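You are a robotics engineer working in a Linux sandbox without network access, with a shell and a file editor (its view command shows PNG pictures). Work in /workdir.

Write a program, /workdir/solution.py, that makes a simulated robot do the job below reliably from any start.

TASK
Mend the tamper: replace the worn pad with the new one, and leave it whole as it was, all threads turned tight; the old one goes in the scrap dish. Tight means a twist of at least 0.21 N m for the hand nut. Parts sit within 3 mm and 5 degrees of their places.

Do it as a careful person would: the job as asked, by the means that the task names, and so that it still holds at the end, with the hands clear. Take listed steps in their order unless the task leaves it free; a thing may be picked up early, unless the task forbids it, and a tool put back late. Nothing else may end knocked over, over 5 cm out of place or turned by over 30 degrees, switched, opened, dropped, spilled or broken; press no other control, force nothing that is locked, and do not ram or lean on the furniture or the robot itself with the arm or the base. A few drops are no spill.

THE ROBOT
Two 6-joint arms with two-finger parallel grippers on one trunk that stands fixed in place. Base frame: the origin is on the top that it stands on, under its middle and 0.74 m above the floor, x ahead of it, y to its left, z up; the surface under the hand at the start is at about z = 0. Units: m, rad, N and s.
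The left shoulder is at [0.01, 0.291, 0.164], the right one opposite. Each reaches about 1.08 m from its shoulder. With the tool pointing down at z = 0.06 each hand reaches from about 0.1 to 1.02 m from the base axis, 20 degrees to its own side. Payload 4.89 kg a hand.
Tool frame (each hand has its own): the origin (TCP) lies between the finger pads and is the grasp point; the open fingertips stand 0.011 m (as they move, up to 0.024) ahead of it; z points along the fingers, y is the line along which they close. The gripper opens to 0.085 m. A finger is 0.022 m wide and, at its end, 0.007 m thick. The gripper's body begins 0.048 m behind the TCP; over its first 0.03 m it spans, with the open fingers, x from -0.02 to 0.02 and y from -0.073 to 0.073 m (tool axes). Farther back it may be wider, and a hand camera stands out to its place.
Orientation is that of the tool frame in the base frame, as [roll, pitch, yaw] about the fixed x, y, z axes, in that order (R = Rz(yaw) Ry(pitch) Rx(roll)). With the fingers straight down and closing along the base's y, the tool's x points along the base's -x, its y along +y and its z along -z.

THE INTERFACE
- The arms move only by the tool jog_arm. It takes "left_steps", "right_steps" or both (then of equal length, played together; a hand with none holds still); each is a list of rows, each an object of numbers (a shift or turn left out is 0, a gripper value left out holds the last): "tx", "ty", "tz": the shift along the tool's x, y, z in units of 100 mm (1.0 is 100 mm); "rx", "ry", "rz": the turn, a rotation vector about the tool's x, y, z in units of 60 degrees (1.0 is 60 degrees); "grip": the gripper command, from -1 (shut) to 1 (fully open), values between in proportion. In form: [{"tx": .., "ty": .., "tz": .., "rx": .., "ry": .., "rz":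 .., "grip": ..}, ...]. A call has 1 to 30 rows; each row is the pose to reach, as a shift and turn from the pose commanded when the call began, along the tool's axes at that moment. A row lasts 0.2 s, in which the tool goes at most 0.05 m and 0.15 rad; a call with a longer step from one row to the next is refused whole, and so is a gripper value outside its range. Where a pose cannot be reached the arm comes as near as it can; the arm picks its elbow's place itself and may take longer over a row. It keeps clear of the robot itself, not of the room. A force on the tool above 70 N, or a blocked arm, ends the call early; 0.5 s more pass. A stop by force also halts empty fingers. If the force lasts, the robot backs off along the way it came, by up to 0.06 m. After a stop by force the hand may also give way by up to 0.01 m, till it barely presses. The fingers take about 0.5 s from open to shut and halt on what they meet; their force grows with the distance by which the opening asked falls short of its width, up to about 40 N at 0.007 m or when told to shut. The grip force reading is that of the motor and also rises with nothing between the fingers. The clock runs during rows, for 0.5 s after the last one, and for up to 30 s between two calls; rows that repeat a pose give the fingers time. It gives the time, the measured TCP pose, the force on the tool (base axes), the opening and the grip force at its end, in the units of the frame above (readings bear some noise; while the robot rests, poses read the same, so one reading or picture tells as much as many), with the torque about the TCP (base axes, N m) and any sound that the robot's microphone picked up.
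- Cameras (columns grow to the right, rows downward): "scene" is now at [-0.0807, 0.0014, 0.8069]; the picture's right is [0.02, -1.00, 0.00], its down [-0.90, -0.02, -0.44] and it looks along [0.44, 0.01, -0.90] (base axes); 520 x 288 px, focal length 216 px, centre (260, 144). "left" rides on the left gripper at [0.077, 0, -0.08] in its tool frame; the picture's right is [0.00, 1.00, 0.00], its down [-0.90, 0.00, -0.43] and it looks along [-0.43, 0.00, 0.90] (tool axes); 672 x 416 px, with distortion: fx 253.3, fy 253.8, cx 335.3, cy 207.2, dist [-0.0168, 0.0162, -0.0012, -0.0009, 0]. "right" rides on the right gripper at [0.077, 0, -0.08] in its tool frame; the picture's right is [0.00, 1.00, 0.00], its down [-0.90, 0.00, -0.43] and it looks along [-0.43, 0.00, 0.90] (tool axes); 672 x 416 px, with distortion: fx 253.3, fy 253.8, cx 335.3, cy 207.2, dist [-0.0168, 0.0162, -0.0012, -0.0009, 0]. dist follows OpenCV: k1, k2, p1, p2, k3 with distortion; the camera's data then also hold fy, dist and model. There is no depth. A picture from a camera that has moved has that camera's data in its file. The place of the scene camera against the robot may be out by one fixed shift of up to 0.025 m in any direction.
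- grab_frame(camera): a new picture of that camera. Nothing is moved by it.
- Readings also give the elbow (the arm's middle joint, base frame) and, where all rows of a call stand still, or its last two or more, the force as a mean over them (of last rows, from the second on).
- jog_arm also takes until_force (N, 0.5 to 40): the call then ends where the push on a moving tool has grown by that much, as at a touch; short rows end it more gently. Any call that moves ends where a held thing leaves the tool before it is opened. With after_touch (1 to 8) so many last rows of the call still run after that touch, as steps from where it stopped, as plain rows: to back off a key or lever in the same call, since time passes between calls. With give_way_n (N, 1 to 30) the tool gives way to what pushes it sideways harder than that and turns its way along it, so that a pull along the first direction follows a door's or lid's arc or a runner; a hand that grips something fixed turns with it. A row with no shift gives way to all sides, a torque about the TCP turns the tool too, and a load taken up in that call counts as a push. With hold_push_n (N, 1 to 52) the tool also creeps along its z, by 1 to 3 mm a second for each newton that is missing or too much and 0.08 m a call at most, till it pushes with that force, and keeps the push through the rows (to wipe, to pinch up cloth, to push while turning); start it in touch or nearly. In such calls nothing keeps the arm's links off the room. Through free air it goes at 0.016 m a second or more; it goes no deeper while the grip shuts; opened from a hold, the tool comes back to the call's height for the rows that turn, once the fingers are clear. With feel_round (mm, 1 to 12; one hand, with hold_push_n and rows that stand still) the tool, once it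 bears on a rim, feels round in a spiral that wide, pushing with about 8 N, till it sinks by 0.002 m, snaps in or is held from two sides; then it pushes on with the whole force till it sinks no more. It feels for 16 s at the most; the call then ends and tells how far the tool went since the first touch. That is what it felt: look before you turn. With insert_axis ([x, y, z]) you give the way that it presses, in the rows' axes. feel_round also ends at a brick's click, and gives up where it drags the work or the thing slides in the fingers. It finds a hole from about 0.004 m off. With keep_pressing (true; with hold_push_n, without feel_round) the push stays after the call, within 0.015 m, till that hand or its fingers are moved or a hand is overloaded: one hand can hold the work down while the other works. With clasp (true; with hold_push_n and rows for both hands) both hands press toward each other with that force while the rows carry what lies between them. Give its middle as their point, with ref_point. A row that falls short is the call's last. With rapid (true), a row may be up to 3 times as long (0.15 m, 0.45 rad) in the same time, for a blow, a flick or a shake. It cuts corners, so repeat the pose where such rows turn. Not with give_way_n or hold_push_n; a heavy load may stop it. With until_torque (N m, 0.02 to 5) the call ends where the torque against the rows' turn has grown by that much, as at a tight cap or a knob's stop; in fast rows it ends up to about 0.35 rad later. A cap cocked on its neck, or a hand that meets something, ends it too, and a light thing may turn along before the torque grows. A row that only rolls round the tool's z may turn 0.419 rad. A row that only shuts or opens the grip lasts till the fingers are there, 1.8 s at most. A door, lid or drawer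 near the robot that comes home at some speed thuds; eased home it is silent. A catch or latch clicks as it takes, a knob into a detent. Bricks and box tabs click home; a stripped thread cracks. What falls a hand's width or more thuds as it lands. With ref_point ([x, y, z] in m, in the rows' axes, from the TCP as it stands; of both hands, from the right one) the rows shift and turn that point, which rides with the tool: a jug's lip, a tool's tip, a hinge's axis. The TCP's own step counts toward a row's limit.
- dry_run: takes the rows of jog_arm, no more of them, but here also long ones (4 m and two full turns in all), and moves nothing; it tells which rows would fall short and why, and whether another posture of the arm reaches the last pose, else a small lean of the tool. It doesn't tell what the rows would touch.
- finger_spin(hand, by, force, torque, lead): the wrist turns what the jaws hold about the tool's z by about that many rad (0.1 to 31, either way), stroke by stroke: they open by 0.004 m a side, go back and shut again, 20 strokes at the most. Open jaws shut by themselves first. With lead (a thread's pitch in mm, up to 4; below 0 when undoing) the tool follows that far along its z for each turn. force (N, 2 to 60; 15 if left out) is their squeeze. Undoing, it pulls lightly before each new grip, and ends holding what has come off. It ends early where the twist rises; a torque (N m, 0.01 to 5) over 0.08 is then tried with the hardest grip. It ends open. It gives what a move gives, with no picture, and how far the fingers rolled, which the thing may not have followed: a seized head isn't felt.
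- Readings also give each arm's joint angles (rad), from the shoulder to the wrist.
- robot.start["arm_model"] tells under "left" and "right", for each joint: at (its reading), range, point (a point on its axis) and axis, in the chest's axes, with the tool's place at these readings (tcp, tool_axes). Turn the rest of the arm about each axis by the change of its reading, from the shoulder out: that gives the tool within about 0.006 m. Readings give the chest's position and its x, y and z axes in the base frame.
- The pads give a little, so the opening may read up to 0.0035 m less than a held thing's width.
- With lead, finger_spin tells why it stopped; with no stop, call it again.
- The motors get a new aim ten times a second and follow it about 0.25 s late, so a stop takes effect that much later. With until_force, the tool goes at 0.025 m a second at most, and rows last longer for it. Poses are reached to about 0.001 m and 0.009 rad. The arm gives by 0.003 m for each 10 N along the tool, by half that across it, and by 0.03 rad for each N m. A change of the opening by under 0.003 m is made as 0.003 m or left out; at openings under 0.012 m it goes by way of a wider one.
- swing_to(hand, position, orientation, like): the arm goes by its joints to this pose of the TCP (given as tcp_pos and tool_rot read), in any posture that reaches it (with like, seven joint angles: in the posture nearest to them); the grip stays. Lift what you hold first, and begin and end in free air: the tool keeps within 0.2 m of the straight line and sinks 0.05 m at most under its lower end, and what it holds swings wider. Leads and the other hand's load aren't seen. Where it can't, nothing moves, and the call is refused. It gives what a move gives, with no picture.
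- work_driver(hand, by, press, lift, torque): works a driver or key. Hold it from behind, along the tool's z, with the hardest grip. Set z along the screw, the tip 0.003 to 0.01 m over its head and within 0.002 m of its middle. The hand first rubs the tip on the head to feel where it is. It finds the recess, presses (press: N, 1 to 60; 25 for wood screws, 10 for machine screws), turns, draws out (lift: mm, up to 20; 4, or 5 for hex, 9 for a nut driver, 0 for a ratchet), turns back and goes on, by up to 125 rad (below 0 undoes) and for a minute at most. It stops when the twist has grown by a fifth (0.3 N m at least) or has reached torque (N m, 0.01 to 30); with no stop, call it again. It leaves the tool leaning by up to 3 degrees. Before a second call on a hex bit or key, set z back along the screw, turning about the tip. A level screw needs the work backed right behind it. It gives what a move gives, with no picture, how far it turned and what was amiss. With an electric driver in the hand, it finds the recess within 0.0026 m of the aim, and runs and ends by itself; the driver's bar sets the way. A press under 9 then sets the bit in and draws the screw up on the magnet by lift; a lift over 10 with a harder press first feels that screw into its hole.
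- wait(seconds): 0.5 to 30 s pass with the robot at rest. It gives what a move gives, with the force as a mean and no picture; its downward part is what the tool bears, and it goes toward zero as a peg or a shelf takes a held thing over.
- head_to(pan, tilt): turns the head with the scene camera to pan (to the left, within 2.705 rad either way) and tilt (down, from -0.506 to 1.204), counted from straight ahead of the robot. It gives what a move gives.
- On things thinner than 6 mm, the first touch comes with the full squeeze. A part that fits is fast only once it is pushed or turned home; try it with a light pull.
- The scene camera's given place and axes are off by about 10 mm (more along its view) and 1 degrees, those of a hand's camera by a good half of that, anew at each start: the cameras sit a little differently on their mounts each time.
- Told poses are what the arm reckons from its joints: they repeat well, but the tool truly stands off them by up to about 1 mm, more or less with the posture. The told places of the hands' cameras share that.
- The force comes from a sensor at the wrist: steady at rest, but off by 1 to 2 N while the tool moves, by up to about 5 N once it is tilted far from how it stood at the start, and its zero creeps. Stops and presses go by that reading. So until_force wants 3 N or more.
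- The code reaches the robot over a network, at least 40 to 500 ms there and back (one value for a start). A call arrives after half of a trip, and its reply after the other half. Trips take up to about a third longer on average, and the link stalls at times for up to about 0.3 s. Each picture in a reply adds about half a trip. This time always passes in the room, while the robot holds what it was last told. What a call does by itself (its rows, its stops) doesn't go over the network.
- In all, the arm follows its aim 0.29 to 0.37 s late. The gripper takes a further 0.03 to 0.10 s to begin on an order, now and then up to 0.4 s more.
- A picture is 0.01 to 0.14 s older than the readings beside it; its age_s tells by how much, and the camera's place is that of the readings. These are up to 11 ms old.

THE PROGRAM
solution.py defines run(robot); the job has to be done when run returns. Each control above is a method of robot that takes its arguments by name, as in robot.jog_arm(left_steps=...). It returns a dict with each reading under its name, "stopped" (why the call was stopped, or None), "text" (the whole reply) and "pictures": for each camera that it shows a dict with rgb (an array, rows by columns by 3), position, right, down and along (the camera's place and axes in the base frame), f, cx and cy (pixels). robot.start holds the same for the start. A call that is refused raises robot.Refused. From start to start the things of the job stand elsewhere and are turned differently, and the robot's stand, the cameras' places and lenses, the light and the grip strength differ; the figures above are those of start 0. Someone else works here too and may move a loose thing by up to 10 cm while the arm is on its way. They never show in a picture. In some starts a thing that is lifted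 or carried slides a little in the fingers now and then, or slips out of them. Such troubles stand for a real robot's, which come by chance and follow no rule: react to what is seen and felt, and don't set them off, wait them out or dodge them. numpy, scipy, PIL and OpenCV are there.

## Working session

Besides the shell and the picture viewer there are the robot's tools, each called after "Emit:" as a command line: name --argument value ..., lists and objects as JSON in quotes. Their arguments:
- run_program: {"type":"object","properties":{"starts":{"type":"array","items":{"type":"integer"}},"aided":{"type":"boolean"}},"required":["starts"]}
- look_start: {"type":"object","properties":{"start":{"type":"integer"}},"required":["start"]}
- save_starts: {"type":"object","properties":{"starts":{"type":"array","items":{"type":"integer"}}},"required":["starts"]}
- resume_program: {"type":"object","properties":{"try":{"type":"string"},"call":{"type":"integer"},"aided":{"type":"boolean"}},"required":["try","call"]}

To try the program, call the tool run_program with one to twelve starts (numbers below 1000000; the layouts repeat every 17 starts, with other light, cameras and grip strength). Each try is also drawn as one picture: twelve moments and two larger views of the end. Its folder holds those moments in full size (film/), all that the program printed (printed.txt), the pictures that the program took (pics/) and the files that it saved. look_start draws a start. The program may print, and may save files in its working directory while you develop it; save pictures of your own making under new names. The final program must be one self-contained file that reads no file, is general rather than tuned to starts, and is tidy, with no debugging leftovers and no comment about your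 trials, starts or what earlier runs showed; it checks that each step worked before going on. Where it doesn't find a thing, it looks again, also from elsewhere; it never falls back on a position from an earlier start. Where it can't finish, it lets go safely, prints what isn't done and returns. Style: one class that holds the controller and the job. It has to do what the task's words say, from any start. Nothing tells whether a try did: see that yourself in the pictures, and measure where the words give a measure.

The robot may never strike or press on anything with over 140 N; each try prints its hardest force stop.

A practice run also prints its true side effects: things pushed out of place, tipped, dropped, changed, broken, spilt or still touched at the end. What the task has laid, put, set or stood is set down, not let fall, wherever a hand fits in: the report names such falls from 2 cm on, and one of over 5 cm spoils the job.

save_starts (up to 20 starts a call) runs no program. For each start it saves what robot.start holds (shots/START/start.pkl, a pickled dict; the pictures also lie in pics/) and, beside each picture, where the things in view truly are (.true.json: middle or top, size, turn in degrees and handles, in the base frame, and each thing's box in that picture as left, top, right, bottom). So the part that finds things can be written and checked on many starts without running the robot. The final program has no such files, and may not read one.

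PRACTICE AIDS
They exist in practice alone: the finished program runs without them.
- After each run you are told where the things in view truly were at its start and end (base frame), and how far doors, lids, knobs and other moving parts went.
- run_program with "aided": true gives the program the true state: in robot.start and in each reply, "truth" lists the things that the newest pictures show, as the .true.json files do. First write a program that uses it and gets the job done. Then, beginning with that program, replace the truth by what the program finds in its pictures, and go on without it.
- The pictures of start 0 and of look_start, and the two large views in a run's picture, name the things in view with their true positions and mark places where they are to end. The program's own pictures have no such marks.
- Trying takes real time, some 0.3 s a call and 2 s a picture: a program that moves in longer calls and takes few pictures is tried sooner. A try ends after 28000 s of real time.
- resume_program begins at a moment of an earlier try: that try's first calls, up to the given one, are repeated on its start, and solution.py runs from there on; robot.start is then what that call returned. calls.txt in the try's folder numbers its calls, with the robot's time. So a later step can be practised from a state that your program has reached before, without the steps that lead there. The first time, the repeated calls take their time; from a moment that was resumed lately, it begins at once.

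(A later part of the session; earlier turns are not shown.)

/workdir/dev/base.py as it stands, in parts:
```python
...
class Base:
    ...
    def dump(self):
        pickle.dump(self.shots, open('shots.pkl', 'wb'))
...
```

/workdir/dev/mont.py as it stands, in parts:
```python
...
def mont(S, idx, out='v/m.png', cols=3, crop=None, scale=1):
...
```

```bash
cd /workdir; grep -n "up 0\|undo\|hand nut" runs/009_start9/log.txt | cut -c1-200 | tail -50; echo; cut -c1-160 runs/009_start6/log.txt | grep -v shot | head -40; ls runs/009_start6 runs/009_start6/film
```

```text
54:    [('hand nut', [0.128, 0.019, 0.11], -26.0, 0), ('hand nut', [0.371, -0.098, 0.11], -26.0, 0)]
55:54 63.0 undo 0.10 [0.1285, 0.0175, 0.1281] [3.142, -0.002, 2.252] F [-0.4, -0.9, 0.0] T [0.11, -0.17, 0.11] 0.0296 35.8 stopped in row 3 (left hand): the torque grew by the amount asked; the comman
56:55 67.1 undo 0.20 [0.1288, 0.0179, 0.1281] [3.141, -0.002, 2.54] F [0.7, 0.9, 1.2] T [-0.09, -0.01, 0.04] 0.0296 36.2 
57:56 70.8 undo 0.30 [0.129, 0.0182, 0.1281] [3.14, -0.003, 2.845] F [1.4, 3.6, 1.5] T [0.02, 0.08, -0.03] 0.0296 36.0 
59:58 77.5 up 0.10 [0.1289, 0.0182, 0.1281] [3.14, 0.0, 2.845] F [0.5, 3.8, 1.3] T [-0.04, -0.01, 0.02] 0.0296 36.3 
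60:59 83.2 up 0.10 [0.1287, 0.0175, 0.1279] [3.139, -0.002, 2.409] F [0.9, 0.0, -0.2] T [0.0, 0.08, 0.01] 0.0296 36.3 stopped in row 16 (left hand): the torque grew by the amount asked; the commanded 
63:    [('setting plate', [0.249, -0.04, 0.059], -26.0, 0), ('hand nut', [0.128, 0.019, 0.11], -16.0, 0), ('hand nut', [0.371, -0.098, 0.11], -26.0, 0)]
64:61 86.1 up 0.15 [0.1285, 0.0174, 0.1278] [3.14, -0.002, 2.283] F [0.4, -0.9, 0.3] T [0.04, 0.23, -0.12] 0.0296 35.4 stopped in row 5 (left hand): the torque grew by the amount asked; the commanded 
67:    [('setting plate', [0.249, -0.04, 0.059], -26.0, 0), ('hand nut', [0.128, 0.019, 0.11], -24.0, 0), ('hand nut', [0.371, -0.098, 0.11], -26.0, 0)]
68:63 87.6 up 0.20 [0.1285, 0.0174, 0.1277] [3.141, -0.002, 2.26] F [0.1, 0.7, 1.8] T [0.02, -0.04, -0.04] 0.0296 35.4 stopped in row 3 (left hand): the torque grew by the amount asked; the commanded 
71:    [('setting plate', [0.249, -0.04, 0.059], -26.0, 0), ('hand nut', [0.128, 0.019, 0.11], -25.0, 0), ('hand nut', [0.371, -0.098, 0.11], -26.0, 0)]
72:65 89.3 up 0.25 [0.1284, 0.0173, 0.1276] [3.141, -0.002, 2.196] F [-0.2, -1.0, 0.0] T [0.12, -0.2, -0.16] 0.0296 35.9 stopped in row 3 (left hand): the torque grew by the amount asked; the commande
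75:    [('setting plate', [0.249, -0.04, 0.059], -26.0, 0), ('hand nut', [0.128, 0.019, 0.11], -29.0, 0), ('hand nut', [0.371, -0.098, 0.11], -26.0, 0)]
76:67 90.9 up 0.30 [0.1283, 0.0173, 0.1276] [-3.14, -0.004, 2.152] F [0.4, -1.3, -0.1] T [0.11, 0.07, -0.24] 0.0296 36.0 stopped in row 3 (left hand): the torque grew by the amount asked; the commande
79:    [('setting plate', [0.249, -0.04, 0.059], -26.0, 0), ('hand nut', [0.128, 0.019, 0.11], -31.0, 0), ('hand nut', [0.371, -0.098, 0.11], -26.0, 0)]
80:69 92.6 up 0.35 [0.1283, 0.0172, 0.1275] [-3.14, -0.004, 2.096] F [0.3, -0.6, 0.0] T [0.08, -0.06, -0.29] 0.0296 35.8 stopped in row 3 (left hand): the torque grew by the amount asked; the commande
83:    [('setting plate', [0.249, -0.04, 0.059], -26.0, 0), ('hand nut', [0.128, 0.019, 0.11], -34.0, 0), ('hand nut', [0.371, -0.098, 0.11], -26.0, 0)]
84:71 94.2 up 0.40 [0.1282, 0.0172, 0.1274] [-3.138, -0.004, 2.053] F [0.4, -0.2, 1.4] T [0.07, 0.02, -0.24] 0.0296 36.1 stopped in row 3 (left hand): the torque grew by the amount asked; the commande
87:    [('setting plate', [0.249, -0.04, 0.059], -26.0, 0), ('hand nut', [0.128, 0.019, 0.11], -37.0, 0), ('hand nut', [0.371, -0.098, 0.11], -26.0, 0)]
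88:73 96.4 up 0.50 [0.1279, 0.0171, 0.1276] [-3.138, -0.004, 1.979] F [0.1, -0.3, 0.2] T [0.05, 0.19, -0.11] 0.0296 35.8 stopped in row 4 (left hand): the torque grew by the amount asked; the commande
91:    [('setting plate', [0.249, -0.04, 0.059], -26.0, 0), ('hand nut', [0.128, 0.019, 0.11], -41.0, 0), ('hand nut', [0.371, -0.098, 0.11], -26.0, 0)]
92:75 101.8 up 0.60 [0.1273, 0.0167, 0.1269] [-3.137, 0.0, 1.544] F [-0.7, 1.3, 2.8] T [0.16, 0.35, -0.12] 0.0292 35.8 stopped in row 16 (left hand): the torque grew by the amount asked; the commanded
95:    [('setting plate', [0.249, -0.04, 0.059], -26.0, 0), ('hand nut', [0.128, 0.019, 0.11], -45.0, 0), ('hand nut', [0.371, -0.098, 0.11], -26.0, 0)]
96:77 107.5 up 0.80 [0.1264, 0.0176, 0.1268] [-3.135, 0.009, 0.957] F [-4.1, -0.3, -0.3] T [0.01, -0.13, 0.32] 0.0292 36.2 
97:78 113.1 up 0.80 [0.126, 0.0184, 0.1266] [-3.134, 0.009, 0.361] F [-4.4, 4.1, 2.1] T [-0.05, -0.11, 0.42] 0.0288 35.4 
98:79 117.8 up 0.80 [0.1271, 0.0187, 0.1263] [-3.138, 0.009, -0.237] F [-2.2, 5.7, 0.2] T [0.37, -0.02, 0.59] 0.0292 36.1 
101:    [('setting plate', [0.249, -0.04, 0.059], -26.0, 0), ('hand nut', [0.128, 0.019, 0.11], -55.0, 0), ('hand nut', [0.371, -0.098, 0.11], -26.0, 0)]

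1 1.9 go [0.5  0.5  0.42] [0.4646, 0.4658, 0.4103] [-3.136, -0.004, 3.138] F [-0.8, -0.4, -3.3] T [0.01, -0.04, -0.01] 0.0853 0.0 stopped in row 6 (left hand): 
2 5.0 go [ 0.5  -0.5   0.42] [0.5002, -0.5004, 0.4196] [3.138, 0.0, -3.142] F [0.2, 0.5, 0.3] T [-0.08, 0.02, 0.01] 0.0853 0.0 
4 7.5 go [ 0.42 -0.2   0.38] [0.4201, -0.1994, 0.3799] [-3.135, -0.456, -3.141] F [0.2, 0.4, 0.9] T [-0.05, -0.02, 0.0] 0.0853 0.1 
6 10.8 go [0.278 0.18  0.3  ] [0.2793, 0.1809, 0.3028] [3.136, 0.0, 3.14] F [0.2, -0.1, 0.7] T [0.02, 0.02, 0.01] 0.0853 0.1 
7 11.7 go [0.278 0.18  0.3  ] [0.2784, 0.1795, 0.2998] [3.135, 0.0, 3.14] F [-0.2, 0.4, 0.7] T [-0.04, -0.03, 0.01] 0.0853 0.2 
8 13.3 roll [0.2784, 0.1795, 0.2997] [3.138, -0.005, 2.171] F [-0.1, -0.2, 0.3] T [0.03, -0.03, 0.0] 0.0853 0.0 
10 15.0 roll [0.2788, 0.1795, 0.2997] [3.133, 0.002, -2.534] F [-0.3, 0.2, 0.3] T [-0.03, -0.04, 0.01] 0.0853 0.0 
12 16.7 roll [0.2787, 0.1796, 0.2996] [-3.14, 0.009, -0.974] F [0.0, 0.1, 0.1] T [-0.02, -0.01, 0.0] 0.0853 0.1 
14 18.5 roll [0.2787, 0.1798, 0.3003] [-3.135, -0.005, 0.604] F [0.1, 0.1, 0.1] T [0.0, 0.01, -0.01] 0.0853 0.1 
16 20.2 go [0.278 0.18  0.17 ] [0.2778, 0.1784, 0.1699] [-3.135, -0.005, 0.6] F [-0.2, 0.2, 0.6] T [-0.01, -0.04, -0.01] 0.0853 0.1 
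18 22.0 roll [0.2773, 0.1784, 0.1697] [-3.134, 0.005, -0.971] F [0.0, 0.3, 0.3] T [-0.04, -0.01, 0.01] 0.0853 0.1 
20 23.8 roll [0.2774, 0.1785, 0.1697] [3.136, 0.002, -2.536] F [-0.2, 0.4, 0.3] T [-0.06, -0.03, 0.0] 0.0853 0.0 
22 25.5 roll [0.2774, 0.1786, 0.1696] [3.14, -0.005, 2.178] F [0.1, 0.5, 0.5] T [-0.06, 0.02, -0.01] 0.0853 0.0 
24 27.2 go [0.278 0.18  0.3  ] [0.2776, 0.1794, 0.3] [3.14, -0.007, 2.182] F [-0.1, 0.5, 0.1] T [-0.06, -0.02, 0.0] 0.0853 0.1 
25 28.6 roll [0.2777, 0.1795, 0.2995] [3.133, 0.002, 3.136] F [0.0, 0.2, 0.0] T [-0.02, 0.0, 0.0] 0.0853 0.0 
26 33.1 go [ 0.5  -0.5   0.42] [0.5018, -0.5005, 0.4205] [3.14, -0.002, -3.14] F [-0.1, 0.5, 0.4] T [-0.07, -0.01, -0.01] 0.0853 0.0 
27 35.2 go [0.42 0.2  0.38] [0.4177, 0.1997, 0.382] [-3.14, -0.454, 3.131] F [0.4, -0.4, -2.3] T [0.04, 0.17, -0.01] 0.0853 0.0 
29 37.2 go [0.278 0.18  0.3  ] [0.278, 0.1797, 0.2998] [-3.138, 0.003, -3.131] F [0.3, 0.1, -0.2] T [-0.01, 0.06, 0.01] 0.0853 0.0 
30 39.3 roll [0.2783, 0.1793, 0.2997] [3.14, 0.005, 0.611] F [0.2, -0.2, 0.1] T [0.03, 0.03, 0.0] 0.0853 0.1 
32 41.0 roll [0.2782, 0.1794, 0.2996] [-3.135, 0.002, 2.188] F [0.1, -0.3, -0.2] T [0.02, 0.0, 0.0] 0.0853 0.0 
34 42.8 roll [0.2782, 0.1795, 0.2994] [-3.136, -0.006, -2.52] F [0.2, 0.1, 0.0] T [-0.02, 0.03, 0.0] 0.0853 0.0 
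36 44.5 roll [0.2782, 0.1794, 0.2994] [3.138, -0.002, -0.953] F [0.1, 0.0, -0.1] T [-0.01, 0.02, 0.0] 0.0853 0.0 
38 46.2 go [0.278 0.18  0.17 ] [0.2774, 0.18, 0.1703] [3.138, 0.002, -0.957] F [-0.2, 0.0, 0.2] T [-0.01, -0.03, 0.01] 0.0853 0.1 
40 47.9 roll [0.2772, 0.1798, 0.1703] [3.14, -0.004, -2.527] F [0.3, 0.4, -0.2] T [-0.07, 0.04, 0.02] 0.0853 0.1 
42 49.9 roll [0.2773, 0.1798, 0.1706] [-3.138, 0.004, 2.187] F [0.1, 0.2, -0.2] T [-0.03, 0.0, 0.01] 0.0853 0.1 
44 51.6 roll [0.2773, 0.1796, 0.1706] [-3.142, 0.004, 0.618] F [0.1, 0.0, -0.4] T [-0.01, 0.01, -0.01] 0.0853 0.2 
runs/009_start6:
calls.txt
film
film.png
log.txt
pics
printed.txt
shots.pkl
solution.py

runs/009_start6/film:
00_0s.png
01_5s.png
02_11s.png
03_17s.png
04_22s.png
05_27s.png
06_27s.png
07_33s.png
08_39s.png
09_44s.png
10_50s.png
11_52s.png
```

```bash
cd /workdir; cat dev/vis0.py; echo ------; cat dev/t1.py; echo -----; cat dev/mont.py; ls dev v
```

```text
import numpy as np, cv2, pickle
from scipy.spatial.transform import Rotation as Rot
from scipy.ndimage import map_coordinates
from scipy.optimize import least_squares

def ring(r, z, x=0.0, y=0.0, n=48):
    a = np.arange(n) * 2 * np.pi / n
    return np.c_[x + r * np.cos(a), y + r * np.sin(a), np.full(n, z)]
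def cyl(r, z0, z1, x=0.0, y=0.0): return np.r_[ring(r, z0, x, y), ring(r, z1, x, y)]
def box(a, b, z0, z1): return np.array([[i * a / 2, j * b / 2, z] for i in (-1, 1) for j in (-1, 1) for z in (z0, z1)])
def prep(s):
    rgb = s['rgb'].astype(np.float32)
    m = rgb.mean(2); sat = rgb.max(2) - rgb.min(2)
    ok = (m > 50) & (m < 200) & (sat < 0.3 * m)
    w = np.median(rgb[ok], 0)
    rgb = rgb / w
    r, g, b = rgb[..., 0], rgb[..., 1], rgb[..., 2]
    s['ch'] = dict(red=r - g, yellow=(r + g) / 2 - b, blue=b - r, light=(r + g + b) / 3)
    s['R'] = np.c_[s['right'], s['down'], s['along']]
    return s
def campose(s, cal):
    R = s['R']
    return s['position'] + R @ cal[:3], R @ Rot.from_rotvec(cal[3:6]).as_matrix()
def project(s, X, cal):
    p, R = campose(s, cal)
    c = (X - p) @ R
    x, y = c[:, 0] / c[:, 2], c[:, 1] / c[:, 2]
    k1, k2, p1, p2, k3 = s.get('dist', np.zeros(5))
    r2 = x * x + y * y
    k = 1 + r2 * (k1 + r2 * (k2 + r2 * k3))
    return np.c_[s['f'] * (x * k + 2 * p1 * x * y + p2 * (r2 + 2 * x * x)) + s['cx'], s.get('fy', s['f']) * (y * k + p1 * (r2 + 2 * y * y) + 2 * p2 * x * y) + s['cy']]
def samples(s, P, R, t, cal, spacing=2.0):
    X = P @ R.T + t
    p, C = campose(s, cal); c = (X - p) @ C
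    uv = (c[:, :2] / c[:, 2:] * s['f']).astype(np.float32)
    h = cv2.convexHull(uv, returnPoints=False).ravel(); h2 = np.roll(h, -1)
    L = np.linalg.norm(uv[h2] - uv[h], axis=1); cum = np.r_[0, np.cumsum(L)]
    n = int(np.clip(cum[-1] / spacing, 12, 300))
    d = (np.arange(n) + .5) * cum[-1] / n
    i = np.searchsorted(cum, d) - 1; f = ((d - cum[i]) / L[i])[:, None]
    a, b = P[h[i]], P[h2[i]]
    Q = a + f * (b - a)
    q = project(s, Q @ R.T + t, cal); e = project(s, (Q + 1e-3 * (b - a)) @ R.T + t, cal) - q
    nrm = np.c_[e[:, 1], -e[:, 0]]; nrm /= np.linalg.norm(nrm, axis=1)[:, None]
    return Q, q, nrm
def edges(img, q, nrm, reach, sign, floor):
    d = np.arange(-reach - 1, reach + 1.01, 0.25)
    P = q[:, None] + d[None, :, None] * nrm[:, None]
    v = sign * map_coordinates(img, [P[..., 1], P[..., 0]], order=1, cval=np.nan)
    g = np.nan_to_num(v[:, :-6] - v[:, 6:], nan=-9)
    g = (g[:, :-2] + g[:, 1:-1] + g[:, 2:]) / 3; dd = d[4:-4]
    j = g.argmax(1); k = np.arange(len(q)); jj = np.clip(j, 1, len(dd) - 2)
    a, b, c = g[k, jj - 1], g[k, jj], g[k, jj + 1]
    off = dd[jj] + 0.25 * 0.5 * (a - c) / np.minimum(a - 2 * b + c, -1e-9)
    ok = (j == jj) & (b > floor) & (g.min(1) > -8)
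    return off, ok, b
def rz(a): return Rot.from_euler('z', a).as_matrix()
------
import sys; sys.path.insert(0,'dev')
from vis0 import *
S=[prep(s) for s in pickle.load(open('runs/003_start0/shots.pkl','rb'))][:8]
# params: cal(6), x,y,yaw, knurl r, z0, hole r, ztop, du, dv (pixel)
def outl(p):
    O=[]
    for u in (-.135,.135):
        O.append((cyl(p[9],p[10],.119,u),'red',1,.15))
        O.append((ring(p[11],.119,u),'red',-1,.15))
    return O
p=np.r_[np.zeros(6),.267,.028,np.radians(-120),.015,.108,.0045]
for reach in (14,8,4,2,2,2):
    D=[]
    for si,s in enumerate(S):
        for oi,(P,ch,sg,fl) in enumerate(outl(p)):
            if oi%2 and reach>2: continue
            Q,q,n=samples(s,P,rz(p[8]),np.r_[p[6:8],0],p[:6])
            off,ok,b=edges(s['ch'][ch],q,n,reach,sg,fl)
            if ok.sum()>5: D.append((si,oi,Q[ok],q[ok]+off[ok,None]*n[ok],n[ok],p.copy()))
    def res(x,split=False):
        out=[]
        for si,oi,Q,q,n,p0 in D:
            u=(-.135,.135)[oi//2]; Q=Q.copy(); k=9 if oi%2==0 else 11
            Q[:,0]=(Q[:,0]-u)*x[k]/p0[k]+u; Q[:,1]*=x[k]/p0[k]
            if oi%2==0: Q[:,2]=.119+(Q[:,2]-.119)*(x[10]-.119)/(p0[10]-.119)
            out.append(((project(S[si],Q@rz(x[8]).T+np.r_[x[6:8],0],x[:6])-q)*n).sum(1))
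        return out if split else np.concatenate(out+[x[:3]/.005,x[3:6]/.01,[(x[11]-.0045)*100]])
    p=least_squares(res,p,loss='cauchy',f_scale=reach/4,x_scale=1e-3).x
    print(reach,np.round(p*1000,2),np.degrees(p[8]),np.median(abs(res(p))))
for d,r in zip(D,res(p,True)):
    A=d[4]; sh=np.linalg.lstsq(np.c_[A,np.ones(len(A))],r,rcond=None)[0]
    print(d[0],d[1],len(r),np.round(sh,2),round(r.std(),2))
-----
import sys, pickle
from PIL import Image, ImageDraw
def mont(S, idx, out='v/m.png', cols=3, crop=None, scale=1):
    if isinstance(S, str): S = pickle.load(open(S, 'rb'))
    ims=[]
    for i in idx:
        s=S[i]; im=Image.fromarray(s['rgb'])
        if im.width>600: im=im.rotate(180)
        if crop: im=im.crop(crop)
        if scale!=1: im=im.resize((int(im.width*scale),int(im.height*scale)),Image.LANCZOS)
        ImageDraw.Draw(im).text((3,3),'%d %s'%(i,s.get('tag','')),fill=(0,255,0))
        ims.append(im)
    w,h=max(i.width for i in ims),max(i.height for i in ims)
    W=Image.new('RGB',(w*min(cols,len(ims)),h*((len(ims)+cols-1)//cols)))
    for i,im in enumerate(ims): W.paste(im,((i%cols)*w,(i//cols)*h))
    W.save(out)
dev:
base.py
mont.py
t1.py
vis0.py

v:
a.png
b.png
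l0.png
m.png
s0.png
scenes.png
```

```bash
cd /workdir; head -2 runs/009_start6/log.txt; grep -h "stopped" runs/009_start*/log.txt | grep -v torque | cut -c1-400; python3 -c "
import pickle
s=pickle.load(open('shots/6/start.pkl','rb'))
for k,v in s.items():
    if k not in('pictures','text','truth'): print(k,v)
print(s['text'])
"; cat runs/009_start6/printed.txt | head -20; ls shots/6 shots/6/pics
```

```text
1 1.9 go [0.5  0.5  0.42] [0.4646, 0.4658, 0.4103] [-3.136, -0.004, 3.138] F [-0.8, -0.4, -3.3] T [0.01, -0.04, -0.01] 0.0853 0.0 stopped in row 6 (left hand): the arm was blocked (upper arm on something outside); the commanded pose is now the measured one
2 5.0 go [ 0.5  -0.5   0.42] [0.5002, -0.5004, 0.4196] [3.138, 0.0, -3.142] F [0.2, 0.5, 0.3] T [-0.08, 0.02, 0.01] 0.0853 0.0 
[] ['stopped', 'text', 'time_s', 'head pan, tilt', 'stopped in row 17 (left hand)', 'truth', 'pictures']
[] ['stopped', 'text', 'time_s', 'head pan, tilt', 'stopped in row 3 (left hand)', 'truth', 'pictures']
[] ['stopped', 'text', 'time_s', 'head pan, tilt', 'stopped in row 8 (left hand)', 'truth', 'pictures']
[] ['stopped', 'text', 'time_s', 'head pan, tilt', 'stopped in row 3 (left hand)', 'truth', 'pictures']
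[] ['stopped', 'text', 'time_s', 'head pan, tilt', 'stopped in row 4 (left hand)', 'truth', 'pictures']
[] ['stopped', 'text', 'time_s', 'head pan, tilt', 'stopped in row 3 (left hand)', 'truth', 'pictures']
[] ['stopped', 'text', 'time_s', 'head pan, tilt', 'stopped in row 6 (left hand)', 'truth', 'pictures']
[] ['stopped', 'text', 'time_s', 'head pan, tilt', 'stopped in row 3 (left hand)', 'truth', 'pictures']
[] ['stopped', 'text', 'time_s', 'head pan, tilt', 'stopped in row 3 (left hand)', 'truth', 'pictures']
[] ['stopped', 'text', 'time_s', 'head pan, tilt', 'truth', 'pictures']
1 1.9 go [0.5  0.5  0.42] [0.4646, 0.4658, 0.4103] [-3.136, -0.004, 3.138] F [-0.8, -0.4, -3.3] T [0.01, -0.04, -0.01] 0.0853 0.0 stopped in row 6 (left hand): the arm was blocked (upper arm on something outside); the commanded pose is now the measured one
[] ['stopped', 'text', 'time_s', 'head pan, tilt', 'stopped in row 16 (left hand)', 'truth', 'pictures']
[] ['stopped', 'text', 'time_s', 'head pan, tilt', 'stopped in row 5 (left hand)', 'truth', 'pictures']
[] ['stopped', 'text', 'time_s', 'head pan, tilt', 'stopped in row 3 (left hand)', 'truth', 'pictures']
[] ['stopped', 'text', 'time_s', 'head pan, tilt', 'stopped in row 3 (left hand)', 'truth', 'pictures']
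[] ['stopped', 'text', 'time_s', 'head pan, tilt', 'stopped in row 3 (left hand)', 'truth', 'pictures']
[] ['stopped', 'text', 'time_s', 'head pan, tilt', 'stopped in row 3 (left hand)', 'truth', 'pictures']
[] ['stopped', 'text', 'time_s', 'head pan, tilt', 'stopped in row 3 (left hand)', 'truth', 'pictures']
[] ['stopped', 'text', 'time_s', 'head pan, tilt', 'stopped in row 4 (left hand)', 'truth', 'pictures']
[] ['stopped', 'text', 'time_s', 'head pan, tilt', 'stopped in row 16 (left hand)', 'truth', 'pictures']
[] ['stopped', 'text', 'time_s', 'head pan, tilt', 'truth', 'pictures']
stopped None
time_s 0.0
left_tcp_pos [0.3318, 0.3394, 0.3747]
left_tool_rot [-3.142, 0.0, 3.14]
left_wrist_force [0.3, -0.2, -0.2]
left_ft_torque [0.03, 0.04, 0.0]
left_finger_gap 0.0853
left_finger_force 0.0
left_joint angles [-0.204, -0.572, 0.0, 1.897, 1.325, 1.571, -0.206]
left_elbow [-0.1639, 0.367, 0.5211]
right_tcp_pos [0.4725, -0.0449, 0.3929]
right_tool_rot [-3.141, 0.0, -3.141]
right_wrist_force [0.0, -0.1, 0.2]
right_ft_torque [0.01, 0.0, 0.0]
right_finger_gap 0.0853
right_finger_force 0.1
right_joint angles [0.496, 0.124, 0.0, 1.321, 1.445, 1.571, 0.496]
right_elbow [0.1029, -0.389, 0.586]
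chest position [-0.0, 0.0, 0.1639]
chest axes [[1.0, -0.0002, 0.0], [0.0002, 1.0, 0.0], [0.0, 0.0, 1.0]]
head pan, tilt [0.03, 1.15]
arm_model {'left': {'at': [-0.20368, -0.57282, 0.00017, 1.897, 1.32401, 1.57097, -0.20525], 'range': [[-2.96706, 2.96706], [-1.65806, 1.95477], [0.0, 0.0], [0.03491, 2.86234], [-1.15192, 4.76475], [-2.96706, 2.96706], [-3.05433, 3.05433]], 'point': [[0.06, 0.42, 0.0], [0.0879, 0.2849, 0.0], [0.0879, 0.2849, 0.0], [-0.1642, 0.3666, 0.3572], [0.2081, 0.4434, 0.4529], [0.2338, 0.3191, 0.4529], [0.3317, 0.3393, 0.3528]], 'axis': [[0.0, 0.0, -1.0], [-0.2022, 0.9793, 0.0], [0.0, 0.0, 0.0], [-0.2022, 0.9793, 0.0], [0.2022, -0.9793, 0.0], [0.9793, 0.2022, -0.0002], [0.0003, -0.0002, 1.0]], 'slides': [False, False, False, False, False, False, False], 'tcp': [0.3317, 0.3393, 0.2108], 'tool_axes': [[-1.0, 0.0016, 0.0003], [0.0016, 1.0, 0.0002], [-0.0003, 0.0002, -1.0]]}, 'right': {'at': [0.4955, 0.12357, 0.00017, 1.32121, 1.44443, 1.5708, 0.49515], 'range': [[-2.96706, 2.96706], [-1.65806, 1.95477], [0.0, 0.0], [0.03491, 2.86234], [-1.15192, 4.76475], [-2.96706, 2.96706], [-3.05433, 3.05433]], 'point': [[0.06, -0.42, 0.0], [-0.0056, -0.2986, 0.0], [-0.0056, -0.2986, 0.0], [0.1028, -0.3889, 0.4218], [0.4449, -0.204, 0.471], [0.3845, -0.0923, 0.471], [0.4725, -0.0448, 0.371]], 'axis': [[0.0, 0.0, 1.0], [-0.4755, 0.8797, 0.0], [0.0, 0.0, 0.0], [-0.4755, 0.8797, 0.0], [0.4755, -0.8797, 0.0], [-0.8797, -0.4755, 0.0004], [-0.0003, -0.0001, -1.0]], 'slides': [False, False, False, False, False, False, False], 'tcp': [0.4724, -0.0448, 0.229], 'tool_axes': [[-1.0, -0.0003, 0.0003], [-0.0003, 1.0, -0.0001], [-0.0003, -0.0001, -1.0]]}}
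time_s: 0.0
left_tcp_pos: [0.3318, 0.3394, 0.3747]
left_tool_rot: [-3.142, 0.0, 3.14]
left_wrist_force: [0.3, -0.2, -0.2]
left_ft_torque: [0.03, 0.04, 0.0]
left_finger_gap: 0.0853
left_finger_force: 0.0
left_joint angles: [-0.204, -0.572, 0.0, 1.897, 1.325, 1.571, -0.206]
left_elbow: [-0.1639, 0.367, 0.5211]
right_tcp_pos: [0.4725, -0.0449, 0.3929]
right_tool_rot: [-3.141, 0.0, -3.141]
right_wrist_force: [0.0, -0.1, 0.2]
right_ft_torque: [0.01, 0.0, 0.0]
right_finger_gap: 0.0853
right_finger_force: 0.1
right_joint angles: [0.496, 0.124, 0.0, 1.321, 1.445, 1.571, 0.496]
right_elbow: [0.1029, -0.389, 0.586]
chest position: [-0.0, 0.0, 0.1639]
chest axes: [[1.0, -0.0002, 0.0], [0.0002, 1.0, 0.0], [0.0, 0.0, 1.0]]
head pan, tilt: [0.03, 1.15]
shots/6:
pics
start.pkl

shots/6/pics:
000_left.json
000_left.png
000_left.true.json
000_right.json
000_right.png
000_right.true.json
000_scene.json
000_scene.png
000_scene.true.json
```

View /workdir/runs/009_start6/film.png

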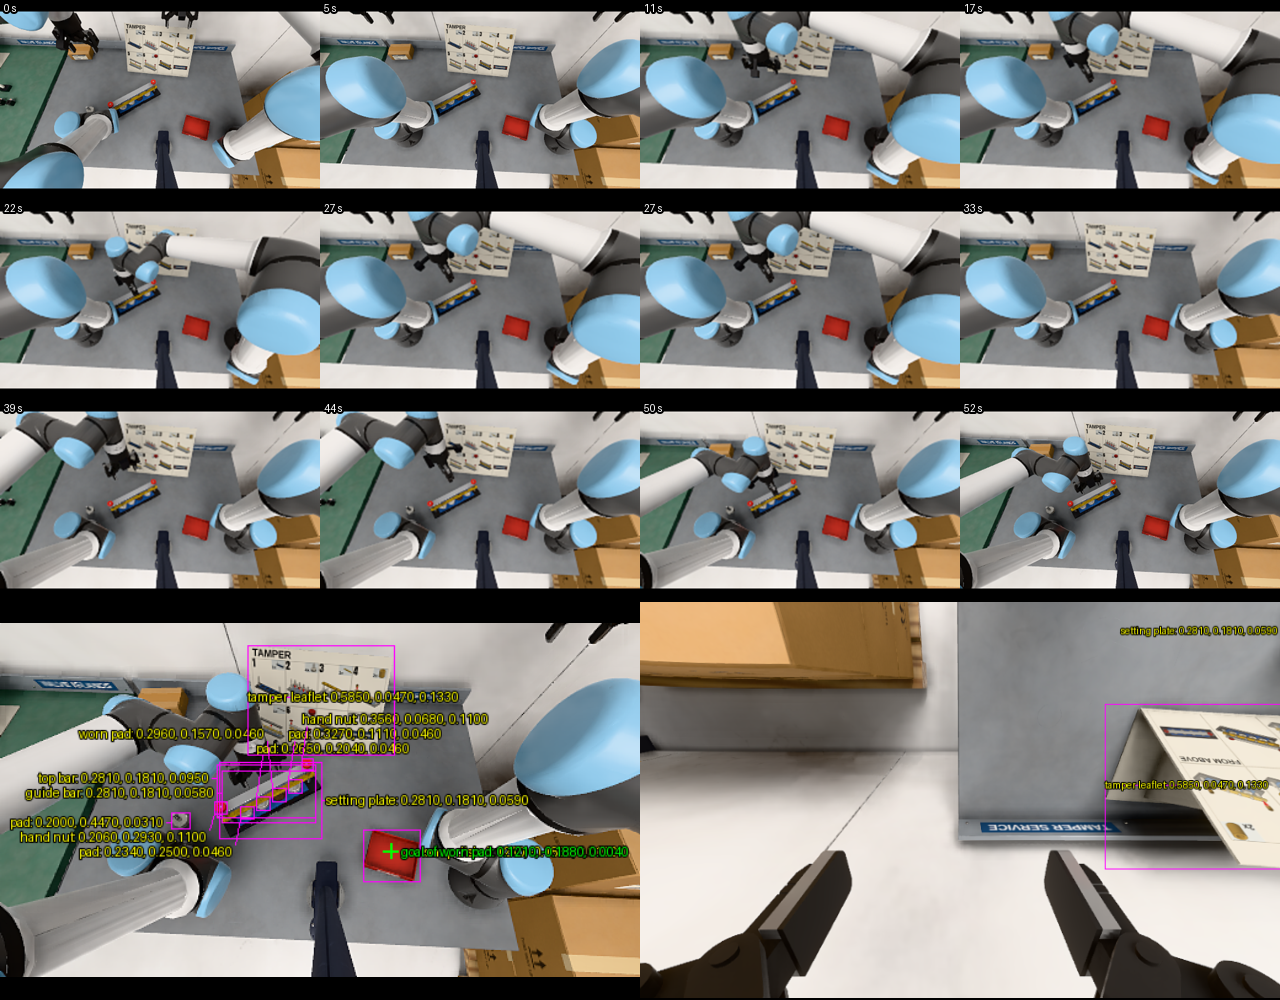

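```bash
cd /workdir
python3 - <<'E'
import sys,pickle; sys.path.insert(0,'dev')
from mont import mont
S=[]
for k in (1,2,3,5,6,7,8,9,10,12,13,15):
    s=pickle.load(open(f'runs/009_start{k}/shots.pkl','rb'))
    x=[t for t in s if t['tag']=='overview'][1]; x['tag']='start %d'%k; S.append(x)
mont(S,range(12),cols=3,scale=0.8)
import json,numpy as np
for k in range(17):
    s=pickle.load(open(f'shots/{k}/start.pkl','rb'))
    T={}
    import glob
    for f in glob.glob(f'shots/{k}/pics/*.true.json'):
        j=json.load(open(f))
        if k==0 and 'scene' in f: print(str(j)[:600])
    print(k, s['left_joint angles'][0], s['right_joint angles'][0], s['left_tcp_pos'], s['right_tcp_pos'])
E
```

```text
{'time_s': 0.0, 'things': [{'name': 'setting plate', 'centre': [0.267, 0.028, 0.059], 'size': [0.32, 0.09, 0.118], 'yaw': -120.0, 'tilt': 0, 'foot_top_z': [0.0, 0.118], 'box': [213, 120, 289, 178]}, {'name': 'pad', 'centre': [0.309, 0.101, 0.046], 'size': [0.044, 0.044, 0.061], 'yaw': -120.0, 'tilt': 0, 'foot_top_z': [0.015, 0.076], 'box': [228, 135, 237, 143]}, {'name': 'pad', 'centre': [0.281, 0.052, 0.046], 'size': [0.044, 0.044, 0.061], 'yaw': -120.0, 'tilt': 0, 'foot_top_z': [0.015, 0.076], 'box': [239, 141, 248, 150]}, {'name': 'pad', 'centre': [0.138, 0.306, 0.031], 'size': [0.044, 0.04
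0 0.368 0.007 [0.5546, 0.0856, 0.3841] [0.4842, -0.2832, 0.3871]
1 0.188 0.091 [0.5824, 0.1841, 0.3035] [0.5048, -0.2447, 0.3223]
2 0.133 -0.028 [0.5144, 0.2235, 0.3909] [0.5548, -0.2999, 0.3148]
3 0.082 0.264 [0.5027, 0.2492, 0.3934] [0.5402, -0.1514, 0.3325]
4 0.122 0.169 [0.5116, 0.2296, 0.3119] [0.5225, -0.2046, 0.3941]
5 0.115 0.133 [0.5104, 0.2327, 0.3681] [0.514, -0.2245, 0.3941]
6 -0.204 0.496 [0.3318, 0.3394, 0.3747] [0.4725, -0.0449, 0.3929]
7 0.133 -0.019 [0.5138, 0.2243, 0.3169] [0.5637, -0.2954, 0.3026]
8 0.002 0.236 [0.4834, 0.2853, 0.3725] [0.5791, -0.1578, 0.3304]
9 0.471 -0.312 [0.5607, 0.0139, 0.3346] [0.4484, -0.4049, 0.3263]
10 -0.119 0.347 [0.5243, 0.3407, 0.3144] [0.5523, -0.0993, 0.3337]
11 -0.251 0.372 [0.5647, 0.4115, 0.3304] [0.5548, -0.0826, 0.3203]
12 -0.222 0.49 [0.5744, 0.3983, 0.3553] [0.4725, -0.0484, 0.4005]
13 0.01 0.178 [0.6084, 0.2799, 0.3474] [0.5237, -0.2005, 0.3925]
14 0.016 0.199 [0.5511, 0.2787, 0.406] [0.5282, -0.1888, 0.3935]
15 0.321 -0.309 [0.5487, 0.1164, 0.3193] [0.5599, -0.4388, 0.3235]
16 -0.01 0.136 [0.4799, 0.2905, 0.3711] [0.5153, -0.2221, 0.4072]
```

View /workdir/v/m.png

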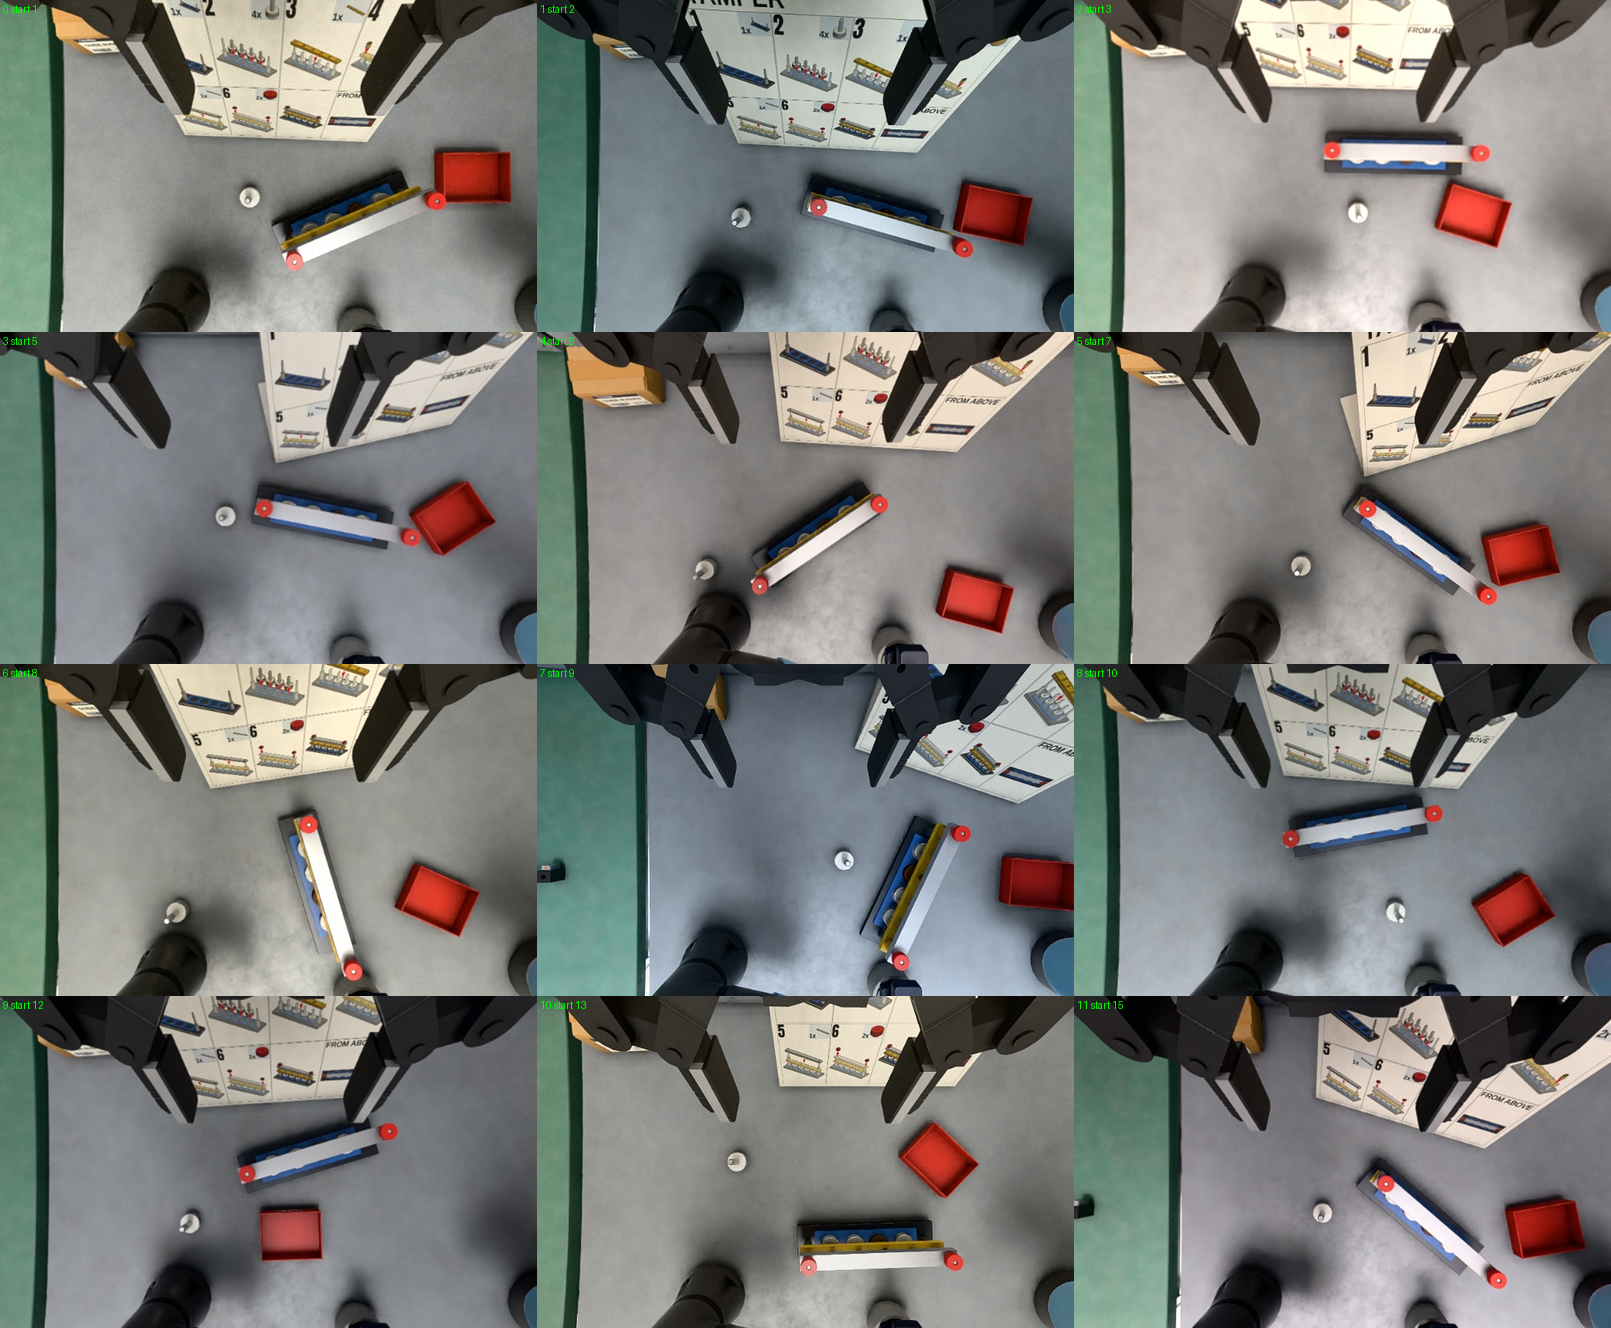

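```bash
cd /workdir; cat > dev/layouts.py <<'E'
import json,glob,pickle,numpy as np
def layout(k):
    T=[]
    src=[json.load(open(f))['things'] for f in glob.glob(f'/workdir/shots/{k}/pics/*.true.json')]
    for f in glob.glob(f'/workdir/runs/009_start{k}/shots.pkl'):
        src+= [s['truth'] for s in pickle.load(open(f,'rb'))[:11] if s['truth']]
    for things in src:
        for t in things:
            if 'centre' in t and not any(o['name']==t['name'] and np.linalg.norm(np.subtract(o['centre'],t['centre']))<.012 for o in T): T.append(t)
    return T
if __name__=='__main__':
    from scipy.spatial.transform import Rotation as Rot
    L={}
    for k in range(17):
        T=layout(k); g=lambda n:[t for t in T if t['name']==n]
        f=lambda ts:' '.join('(%.3f,%.3f,%d)'%(*t['centre'][:2],t['yaw']) for t in ts)
        new=[t for t in g('pad') if t['centre'][2]<.04]
        print(k,'T',f(g('setting plate')),'pad',f(new),'dish',f([t for t in T if 'dish' in t['name']]),'leaf',f(g('tamper leaflet')), sorted({t['name'] for t in T}-{'setting plate','pad','worn pad','hand nut','top bar','guide bar','tamper leaflet','spacer','scrap dish'}))
        L[k]=T
    pickle.dump(L,open('/workdir/dev/layouts.pkl','wb'))
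    for k in range(17):
        s=pickle.load(open(f'/workdir/shots/{k}/start.pkl','rb'))
        o=[]
        for h in('left','right'):
            p=s['pictures'][h]; R=Rot.from_euler('xyz',s[h+'_tool_rot']).as_matrix()
            o.append('%s %s f%.0f'%(np.round(R.T@(np.array(p['position'])-s[h+'_tcp_pos']),3),np.round(R.T@p['along'],2),p['f']))
        print(k,*o,np.round(s['pictures']['scene']['position'],2))
E
python3 dev/layouts.py
```

```text
0 T (0.267,0.028,-120) pad (0.138,0.306,80) dish (0.259,-0.265,-112) leaf (0.562,0.147,-104) []
1 T (0.267,0.038,-67) pad (0.310,0.251,33) dish (0.357,-0.246,-89) leaf (0.541,0.189,-92) ['guide bushes carton']
2 T (0.278,0.047,-106) pad (0.270,0.348,84) dish (0.281,-0.226,-101) leaf (0.528,0.144,-93) ['guide bushes carton']
3 T (0.406,0.088,-91) pad (0.270,0.170,-134) dish (0.265,-0.095,-107) leaf (0.660,0.188,-92) []
4 T (0.228,0.056,-116) pad (0.350,0.288,98) dish (0.309,-0.259,-108) leaf (0.523,0.009,-98) []
5 T (0.334,0.064,-102) pad (0.339,0.287,-51) dish (0.330,-0.231,-57) leaf (0.600,-0.014,-78) ['guide bushes carton']
6 T (0.278,0.180,-55) pad (0.200,0.447,5) dish (0.121,-0.188,-105) leaf (0.585,0.047,-94) []
7 T (0.278,0.042,-126) pad (0.222,0.291,-103) dish (0.243,-0.215,-77) leaf (0.579,-0.030,-73) ['guide bushes carton']
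8 T (0.262,0.090,-163) pad (0.195,0.409,-46) dish (0.223,-0.179,-114) leaf (0.603,0.140,-81) ['guide bushes carton']
9 T (0.249,-0.040,-26) pad (0.305,0.108,91) dish (0.251,-0.349,-94) leaf (0.601,-0.151,-109) ['guide bushes carton']
10 T (0.389,0.162,-80) pad (0.188,0.074,-142) dish (0.193,-0.201,-58) leaf (0.592,0.122,-95) ['guide bushes carton']
11 T (0.259,0.113,-112) pad (0.247,0.326,-111) dish  leaf (0.571,0.161,-93) ['guide bushes carton']
12 T (0.402,0.114,-73) pad (0.244,0.389,-34) dish (0.217,0.155,92) leaf (0.624,0.203,-87) ['guide bushes carton']
13 T (0.197,0.059,-87) pad (0.383,0.362,-167) dish (0.392,-0.110,47) leaf (0.664,0.057,-89) []
14 T (0.229,0.066,-74) pad (0.421,0.253,-118) dish (0.349,-0.208,-119) leaf (0.622,0.151,-82) []
15 T (0.263,0.018,-130) pad (0.271,0.246,-52) dish (0.238,-0.269,-79) leaf (0.576,0.036,-106) ['guide bushes carton']
16 T (0.218,0.095,-85) pad (0.358,0.065,3) dish  leaf (0.595,-0.036,-91) []
0 [ 0.077 -0.001 -0.08 ] [-0.43  0.    0.9 ] f253 [ 0.077  0.001 -0.081] [-0.43  0.    0.9 ] f253 [-0.08  0.    0.81]
1 [ 0.078  0.    -0.079] [-0.43 -0.    0.9 ] f253 [ 0.076  0.001 -0.081] [-0.43 -0.    0.9 ] f253 [-0.08  0.    0.81]
2 [ 0.077  0.001 -0.079] [-0.43 -0.    0.9 ] f253 [ 0.078 -0.    -0.08 ] [-0.43  0.    0.9 ] f253 [-0.08  0.01  0.81]
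3 [ 0.077  0.001 -0.079] [-0.43  0.    0.9 ] f253 [ 0.076  0.001 -0.081] [-0.43 -0.    0.9 ] f253 [-0.08  0.01  0.81]
4 [ 0.076  0.    -0.08 ] [-0.43 -0.    0.9 ] f253 [ 0.077 -0.001 -0.081] [-0.43 -0.    0.9 ] f253 [-0.09 -0.01  0.8 ]
5 [ 0.077  0.001 -0.08 ] [-0.43  0.    0.9 ] f253 [ 0.076 -0.    -0.081] [-0.43  0.    0.9 ] f253 [-0.08 -0.01  0.81]
6 [ 0.077  0.    -0.08 ] [-0.43  0.    0.9 ] f253 [ 0.077 -0.001 -0.08 ] [-0.43  0.    0.9 ] f253 [-0.08  0.    0.8 ]
7 [ 0.077  0.    -0.079] [-0.43 -0.    0.9 ] f253 [ 0.076  0.    -0.08 ] [-0.43 -0.    0.9 ] f253 [-0.08  0.03  0.82]
8 [ 0.076 -0.    -0.08 ] [-0.43  0.    0.9 ] f253 [ 0.078 -0.    -0.08 ] [-0.43  0.    0.9 ] f253 [-0.08  0.    0.81]
9 [ 0.077  0.    -0.08 ] [-0.43 -0.    0.9 ] f253 [ 0.077 -0.001 -0.08 ] [-0.43 -0.    0.9 ] f253 [-0.08 -0.01  0.8 ]
10 [ 0.076 -0.    -0.079] [-0.43 -0.    0.9 ] f253 [ 0.078 -0.001 -0.081] [-0.43 -0.    0.9 ] f253 [-0.08  0.01  0.81]
11 [ 0.076  0.    -0.08 ] [-0.43  0.    0.9 ] f253 [ 0.077 -0.001 -0.081] [-0.43  0.    0.9 ] f253 [-0.09  0.02  0.8 ]
12 [ 0.077  0.    -0.079] [-0.43 -0.    0.9 ] f253 [ 0.076  0.    -0.081] [-0.43 -0.    0.9 ] f253 [-0.08  0.02  0.81]
13 [ 0.077  0.    -0.08 ] [-0.43  0.    0.9 ] f253 [ 0.076 -0.001 -0.081] [-0.43  0.    0.9 ] f253 [-0.08  0.01  0.81]
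14 [ 0.077  0.    -0.08 ] [-0.43  0.    0.9 ] f253 [ 0.076 -0.001 -0.081] [-0.43 -0.    0.9 ] f253 [-0.08 -0.    0.81]
15 [ 0.077  0.    -0.08 ] [-0.43 -0.    0.9 ] f253 [ 0.077 -0.001 -0.08 ] [-0.43  0.    0.9 ] f253 [-0.08 -0.    0.81]
16 [ 0.077  0.    -0.079] [-0.43 -0.    0.9 ] f253 [ 0.077 -0.001 -0.081] [-0.43 -0.    0.9 ] f253 [-0.09  0.01  0.8 ]
```

```bash
cd /workdir; python3 - <<'E'
import sys,pickle; sys.path.insert(0,'dev')
from mont import mont
S=pickle.load(open('runs/008_start0/shots.pkl','rb'))
print([(i,s['cam'][0],s['tag']) for i,s in enumerate(S)])
E
```

```text
[(0, 'l', 'stud topbar'), (1, 'l', 'stud topbar'), (2, 'l', 'pre top bar'), (3, 'l', 'grip top bar'), (4, 'l', 'lift top bar'), (5, 'l', 'laid top bar'), (6, 'l', 'stud spacer'), (7, 'l', 'pre spacer'), (8, 'l', 'grip spacer'), (9, 'l', 'lift spacer'), (10, 'l', 'laid spacer'), (11, 'l', 'stud spacer'), (12, 'l', 'pre spacer'), (13, 'l', 'grip spacer'), (14, 'l', 'lift spacer'), (15, 'l', 'laid spacer'), (16, 'l', 'stud guide'), (17, 'l', 'stud guide'), (18, 'l', 'pre guide bar'), (19, 'l', 'grip guide bar'), (20, 'l', 'lift guide bar'), (21, 'l', 'laid guide bar'), (22, 'l', 'bare'), (23, 'l', 'bare'), (24, 'l', 'bare'), (25, 'l', 'overview'), (26, 's', 'overview'), (27, 'r', 'overview'), (28, 'r', 'worn'), (29, 'r', 'pre worn pad'), (30, 'r', 'grip worn pad'), (31, 'r', 'lift worn pad'), (32, 'r', 'laid worn pad'), (33, 'r', 'empty seat'), (34, 'l', 'far pad'), (35, 'l', 'pre pad'), (36, 'l', 'grip pad'), (37, 'l', 'lift pad'), (38, 'l', 'hover pad'), (39, 'l', 'fitted pad'), (40, 'l', 'new pad'), (41, 'l', 'guide on table'), (42, 'l', 'pre guide bar'), (43, 'l', 'grip guide bar'), (44, 'l', 'lift guide bar'), (45, 'l', 'hover guide bar'), (46, 'r', 'hover guide bar'), (47, 'l', 'fitted guide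 bar'), (48, 'l', 'spacer on table'), (49, 'l', 'spacer on table'), (50, 'l', 'pre spacer'), (51, 'l', 'grip spacer'), (52, 'l', 'lift spacer'), (53, 'l', 'hover spacer'), (54, 'r', 'hover spacer'), (55, 'l', 'fitted spacer'), (56, 'l', 'spacer on table'), (57, 'l', 'spacer on table'), (58, 'l', 'pre spacer'), (59, 'l', 'grip spacer'), (60, 'l', 'lift spacer'), (61, 'l', 'hover spacer'), (62, 'r', 'hover spacer'), (63, 'l', 'fitted spacer'), (64, 'l', 'top on table'), (65, 'l', 'top on table'), (66, 'l', 'pre top bar'), (67, 'l', 'grip top bar'), (68, 'l', 'lift top bar'), (69, 'l', 'hover top bar'), (70, 'r', 'hover top bar'), (71, 'l', 'fitted top bar'), (72, 'l', 'nut on table'), (73, 'l', 'pre hand nut'), (74, 'l', 'grip hand nut'), (75, 'l', 'lift hand nut'), (76, 'l', 'hover nut'), (77, 'l', 'nut on stud'), (78, 'l', 'nut'), (79, 'l', 'nut'), (80, 'l', 'nut'), (81, 'l', 'nut snug'), (82, 'l', 'nut tight'), (83, 'l', 'nut on table'), (84, 'l', 'pre hand nut'), (85, 'l', 'grip hand nut'), (86, 'l', 'lift hand nut'), (87, 'l', 'hover nut'), (88, 'l', 'nut on stud'), (89, 'l', 'nut'), (90, 'l', 'nut'), (91, 'l', 'nut'), (92, 'l', 'nut snug'), (93, 'l', 'nut tight')]
```

```bash
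cd /workdir; python3 - <<'E'
import sys,pickle; sys.path.insert(0,'dev')
from mont import mont
S=pickle.load(open('runs/008_start0/shots.pkl','rb'))
mont(S,[25,27,22,41,64,66,48,50,72,44,52,37],cols=3,scale=0.9)
E
```

```text
(no output)
```

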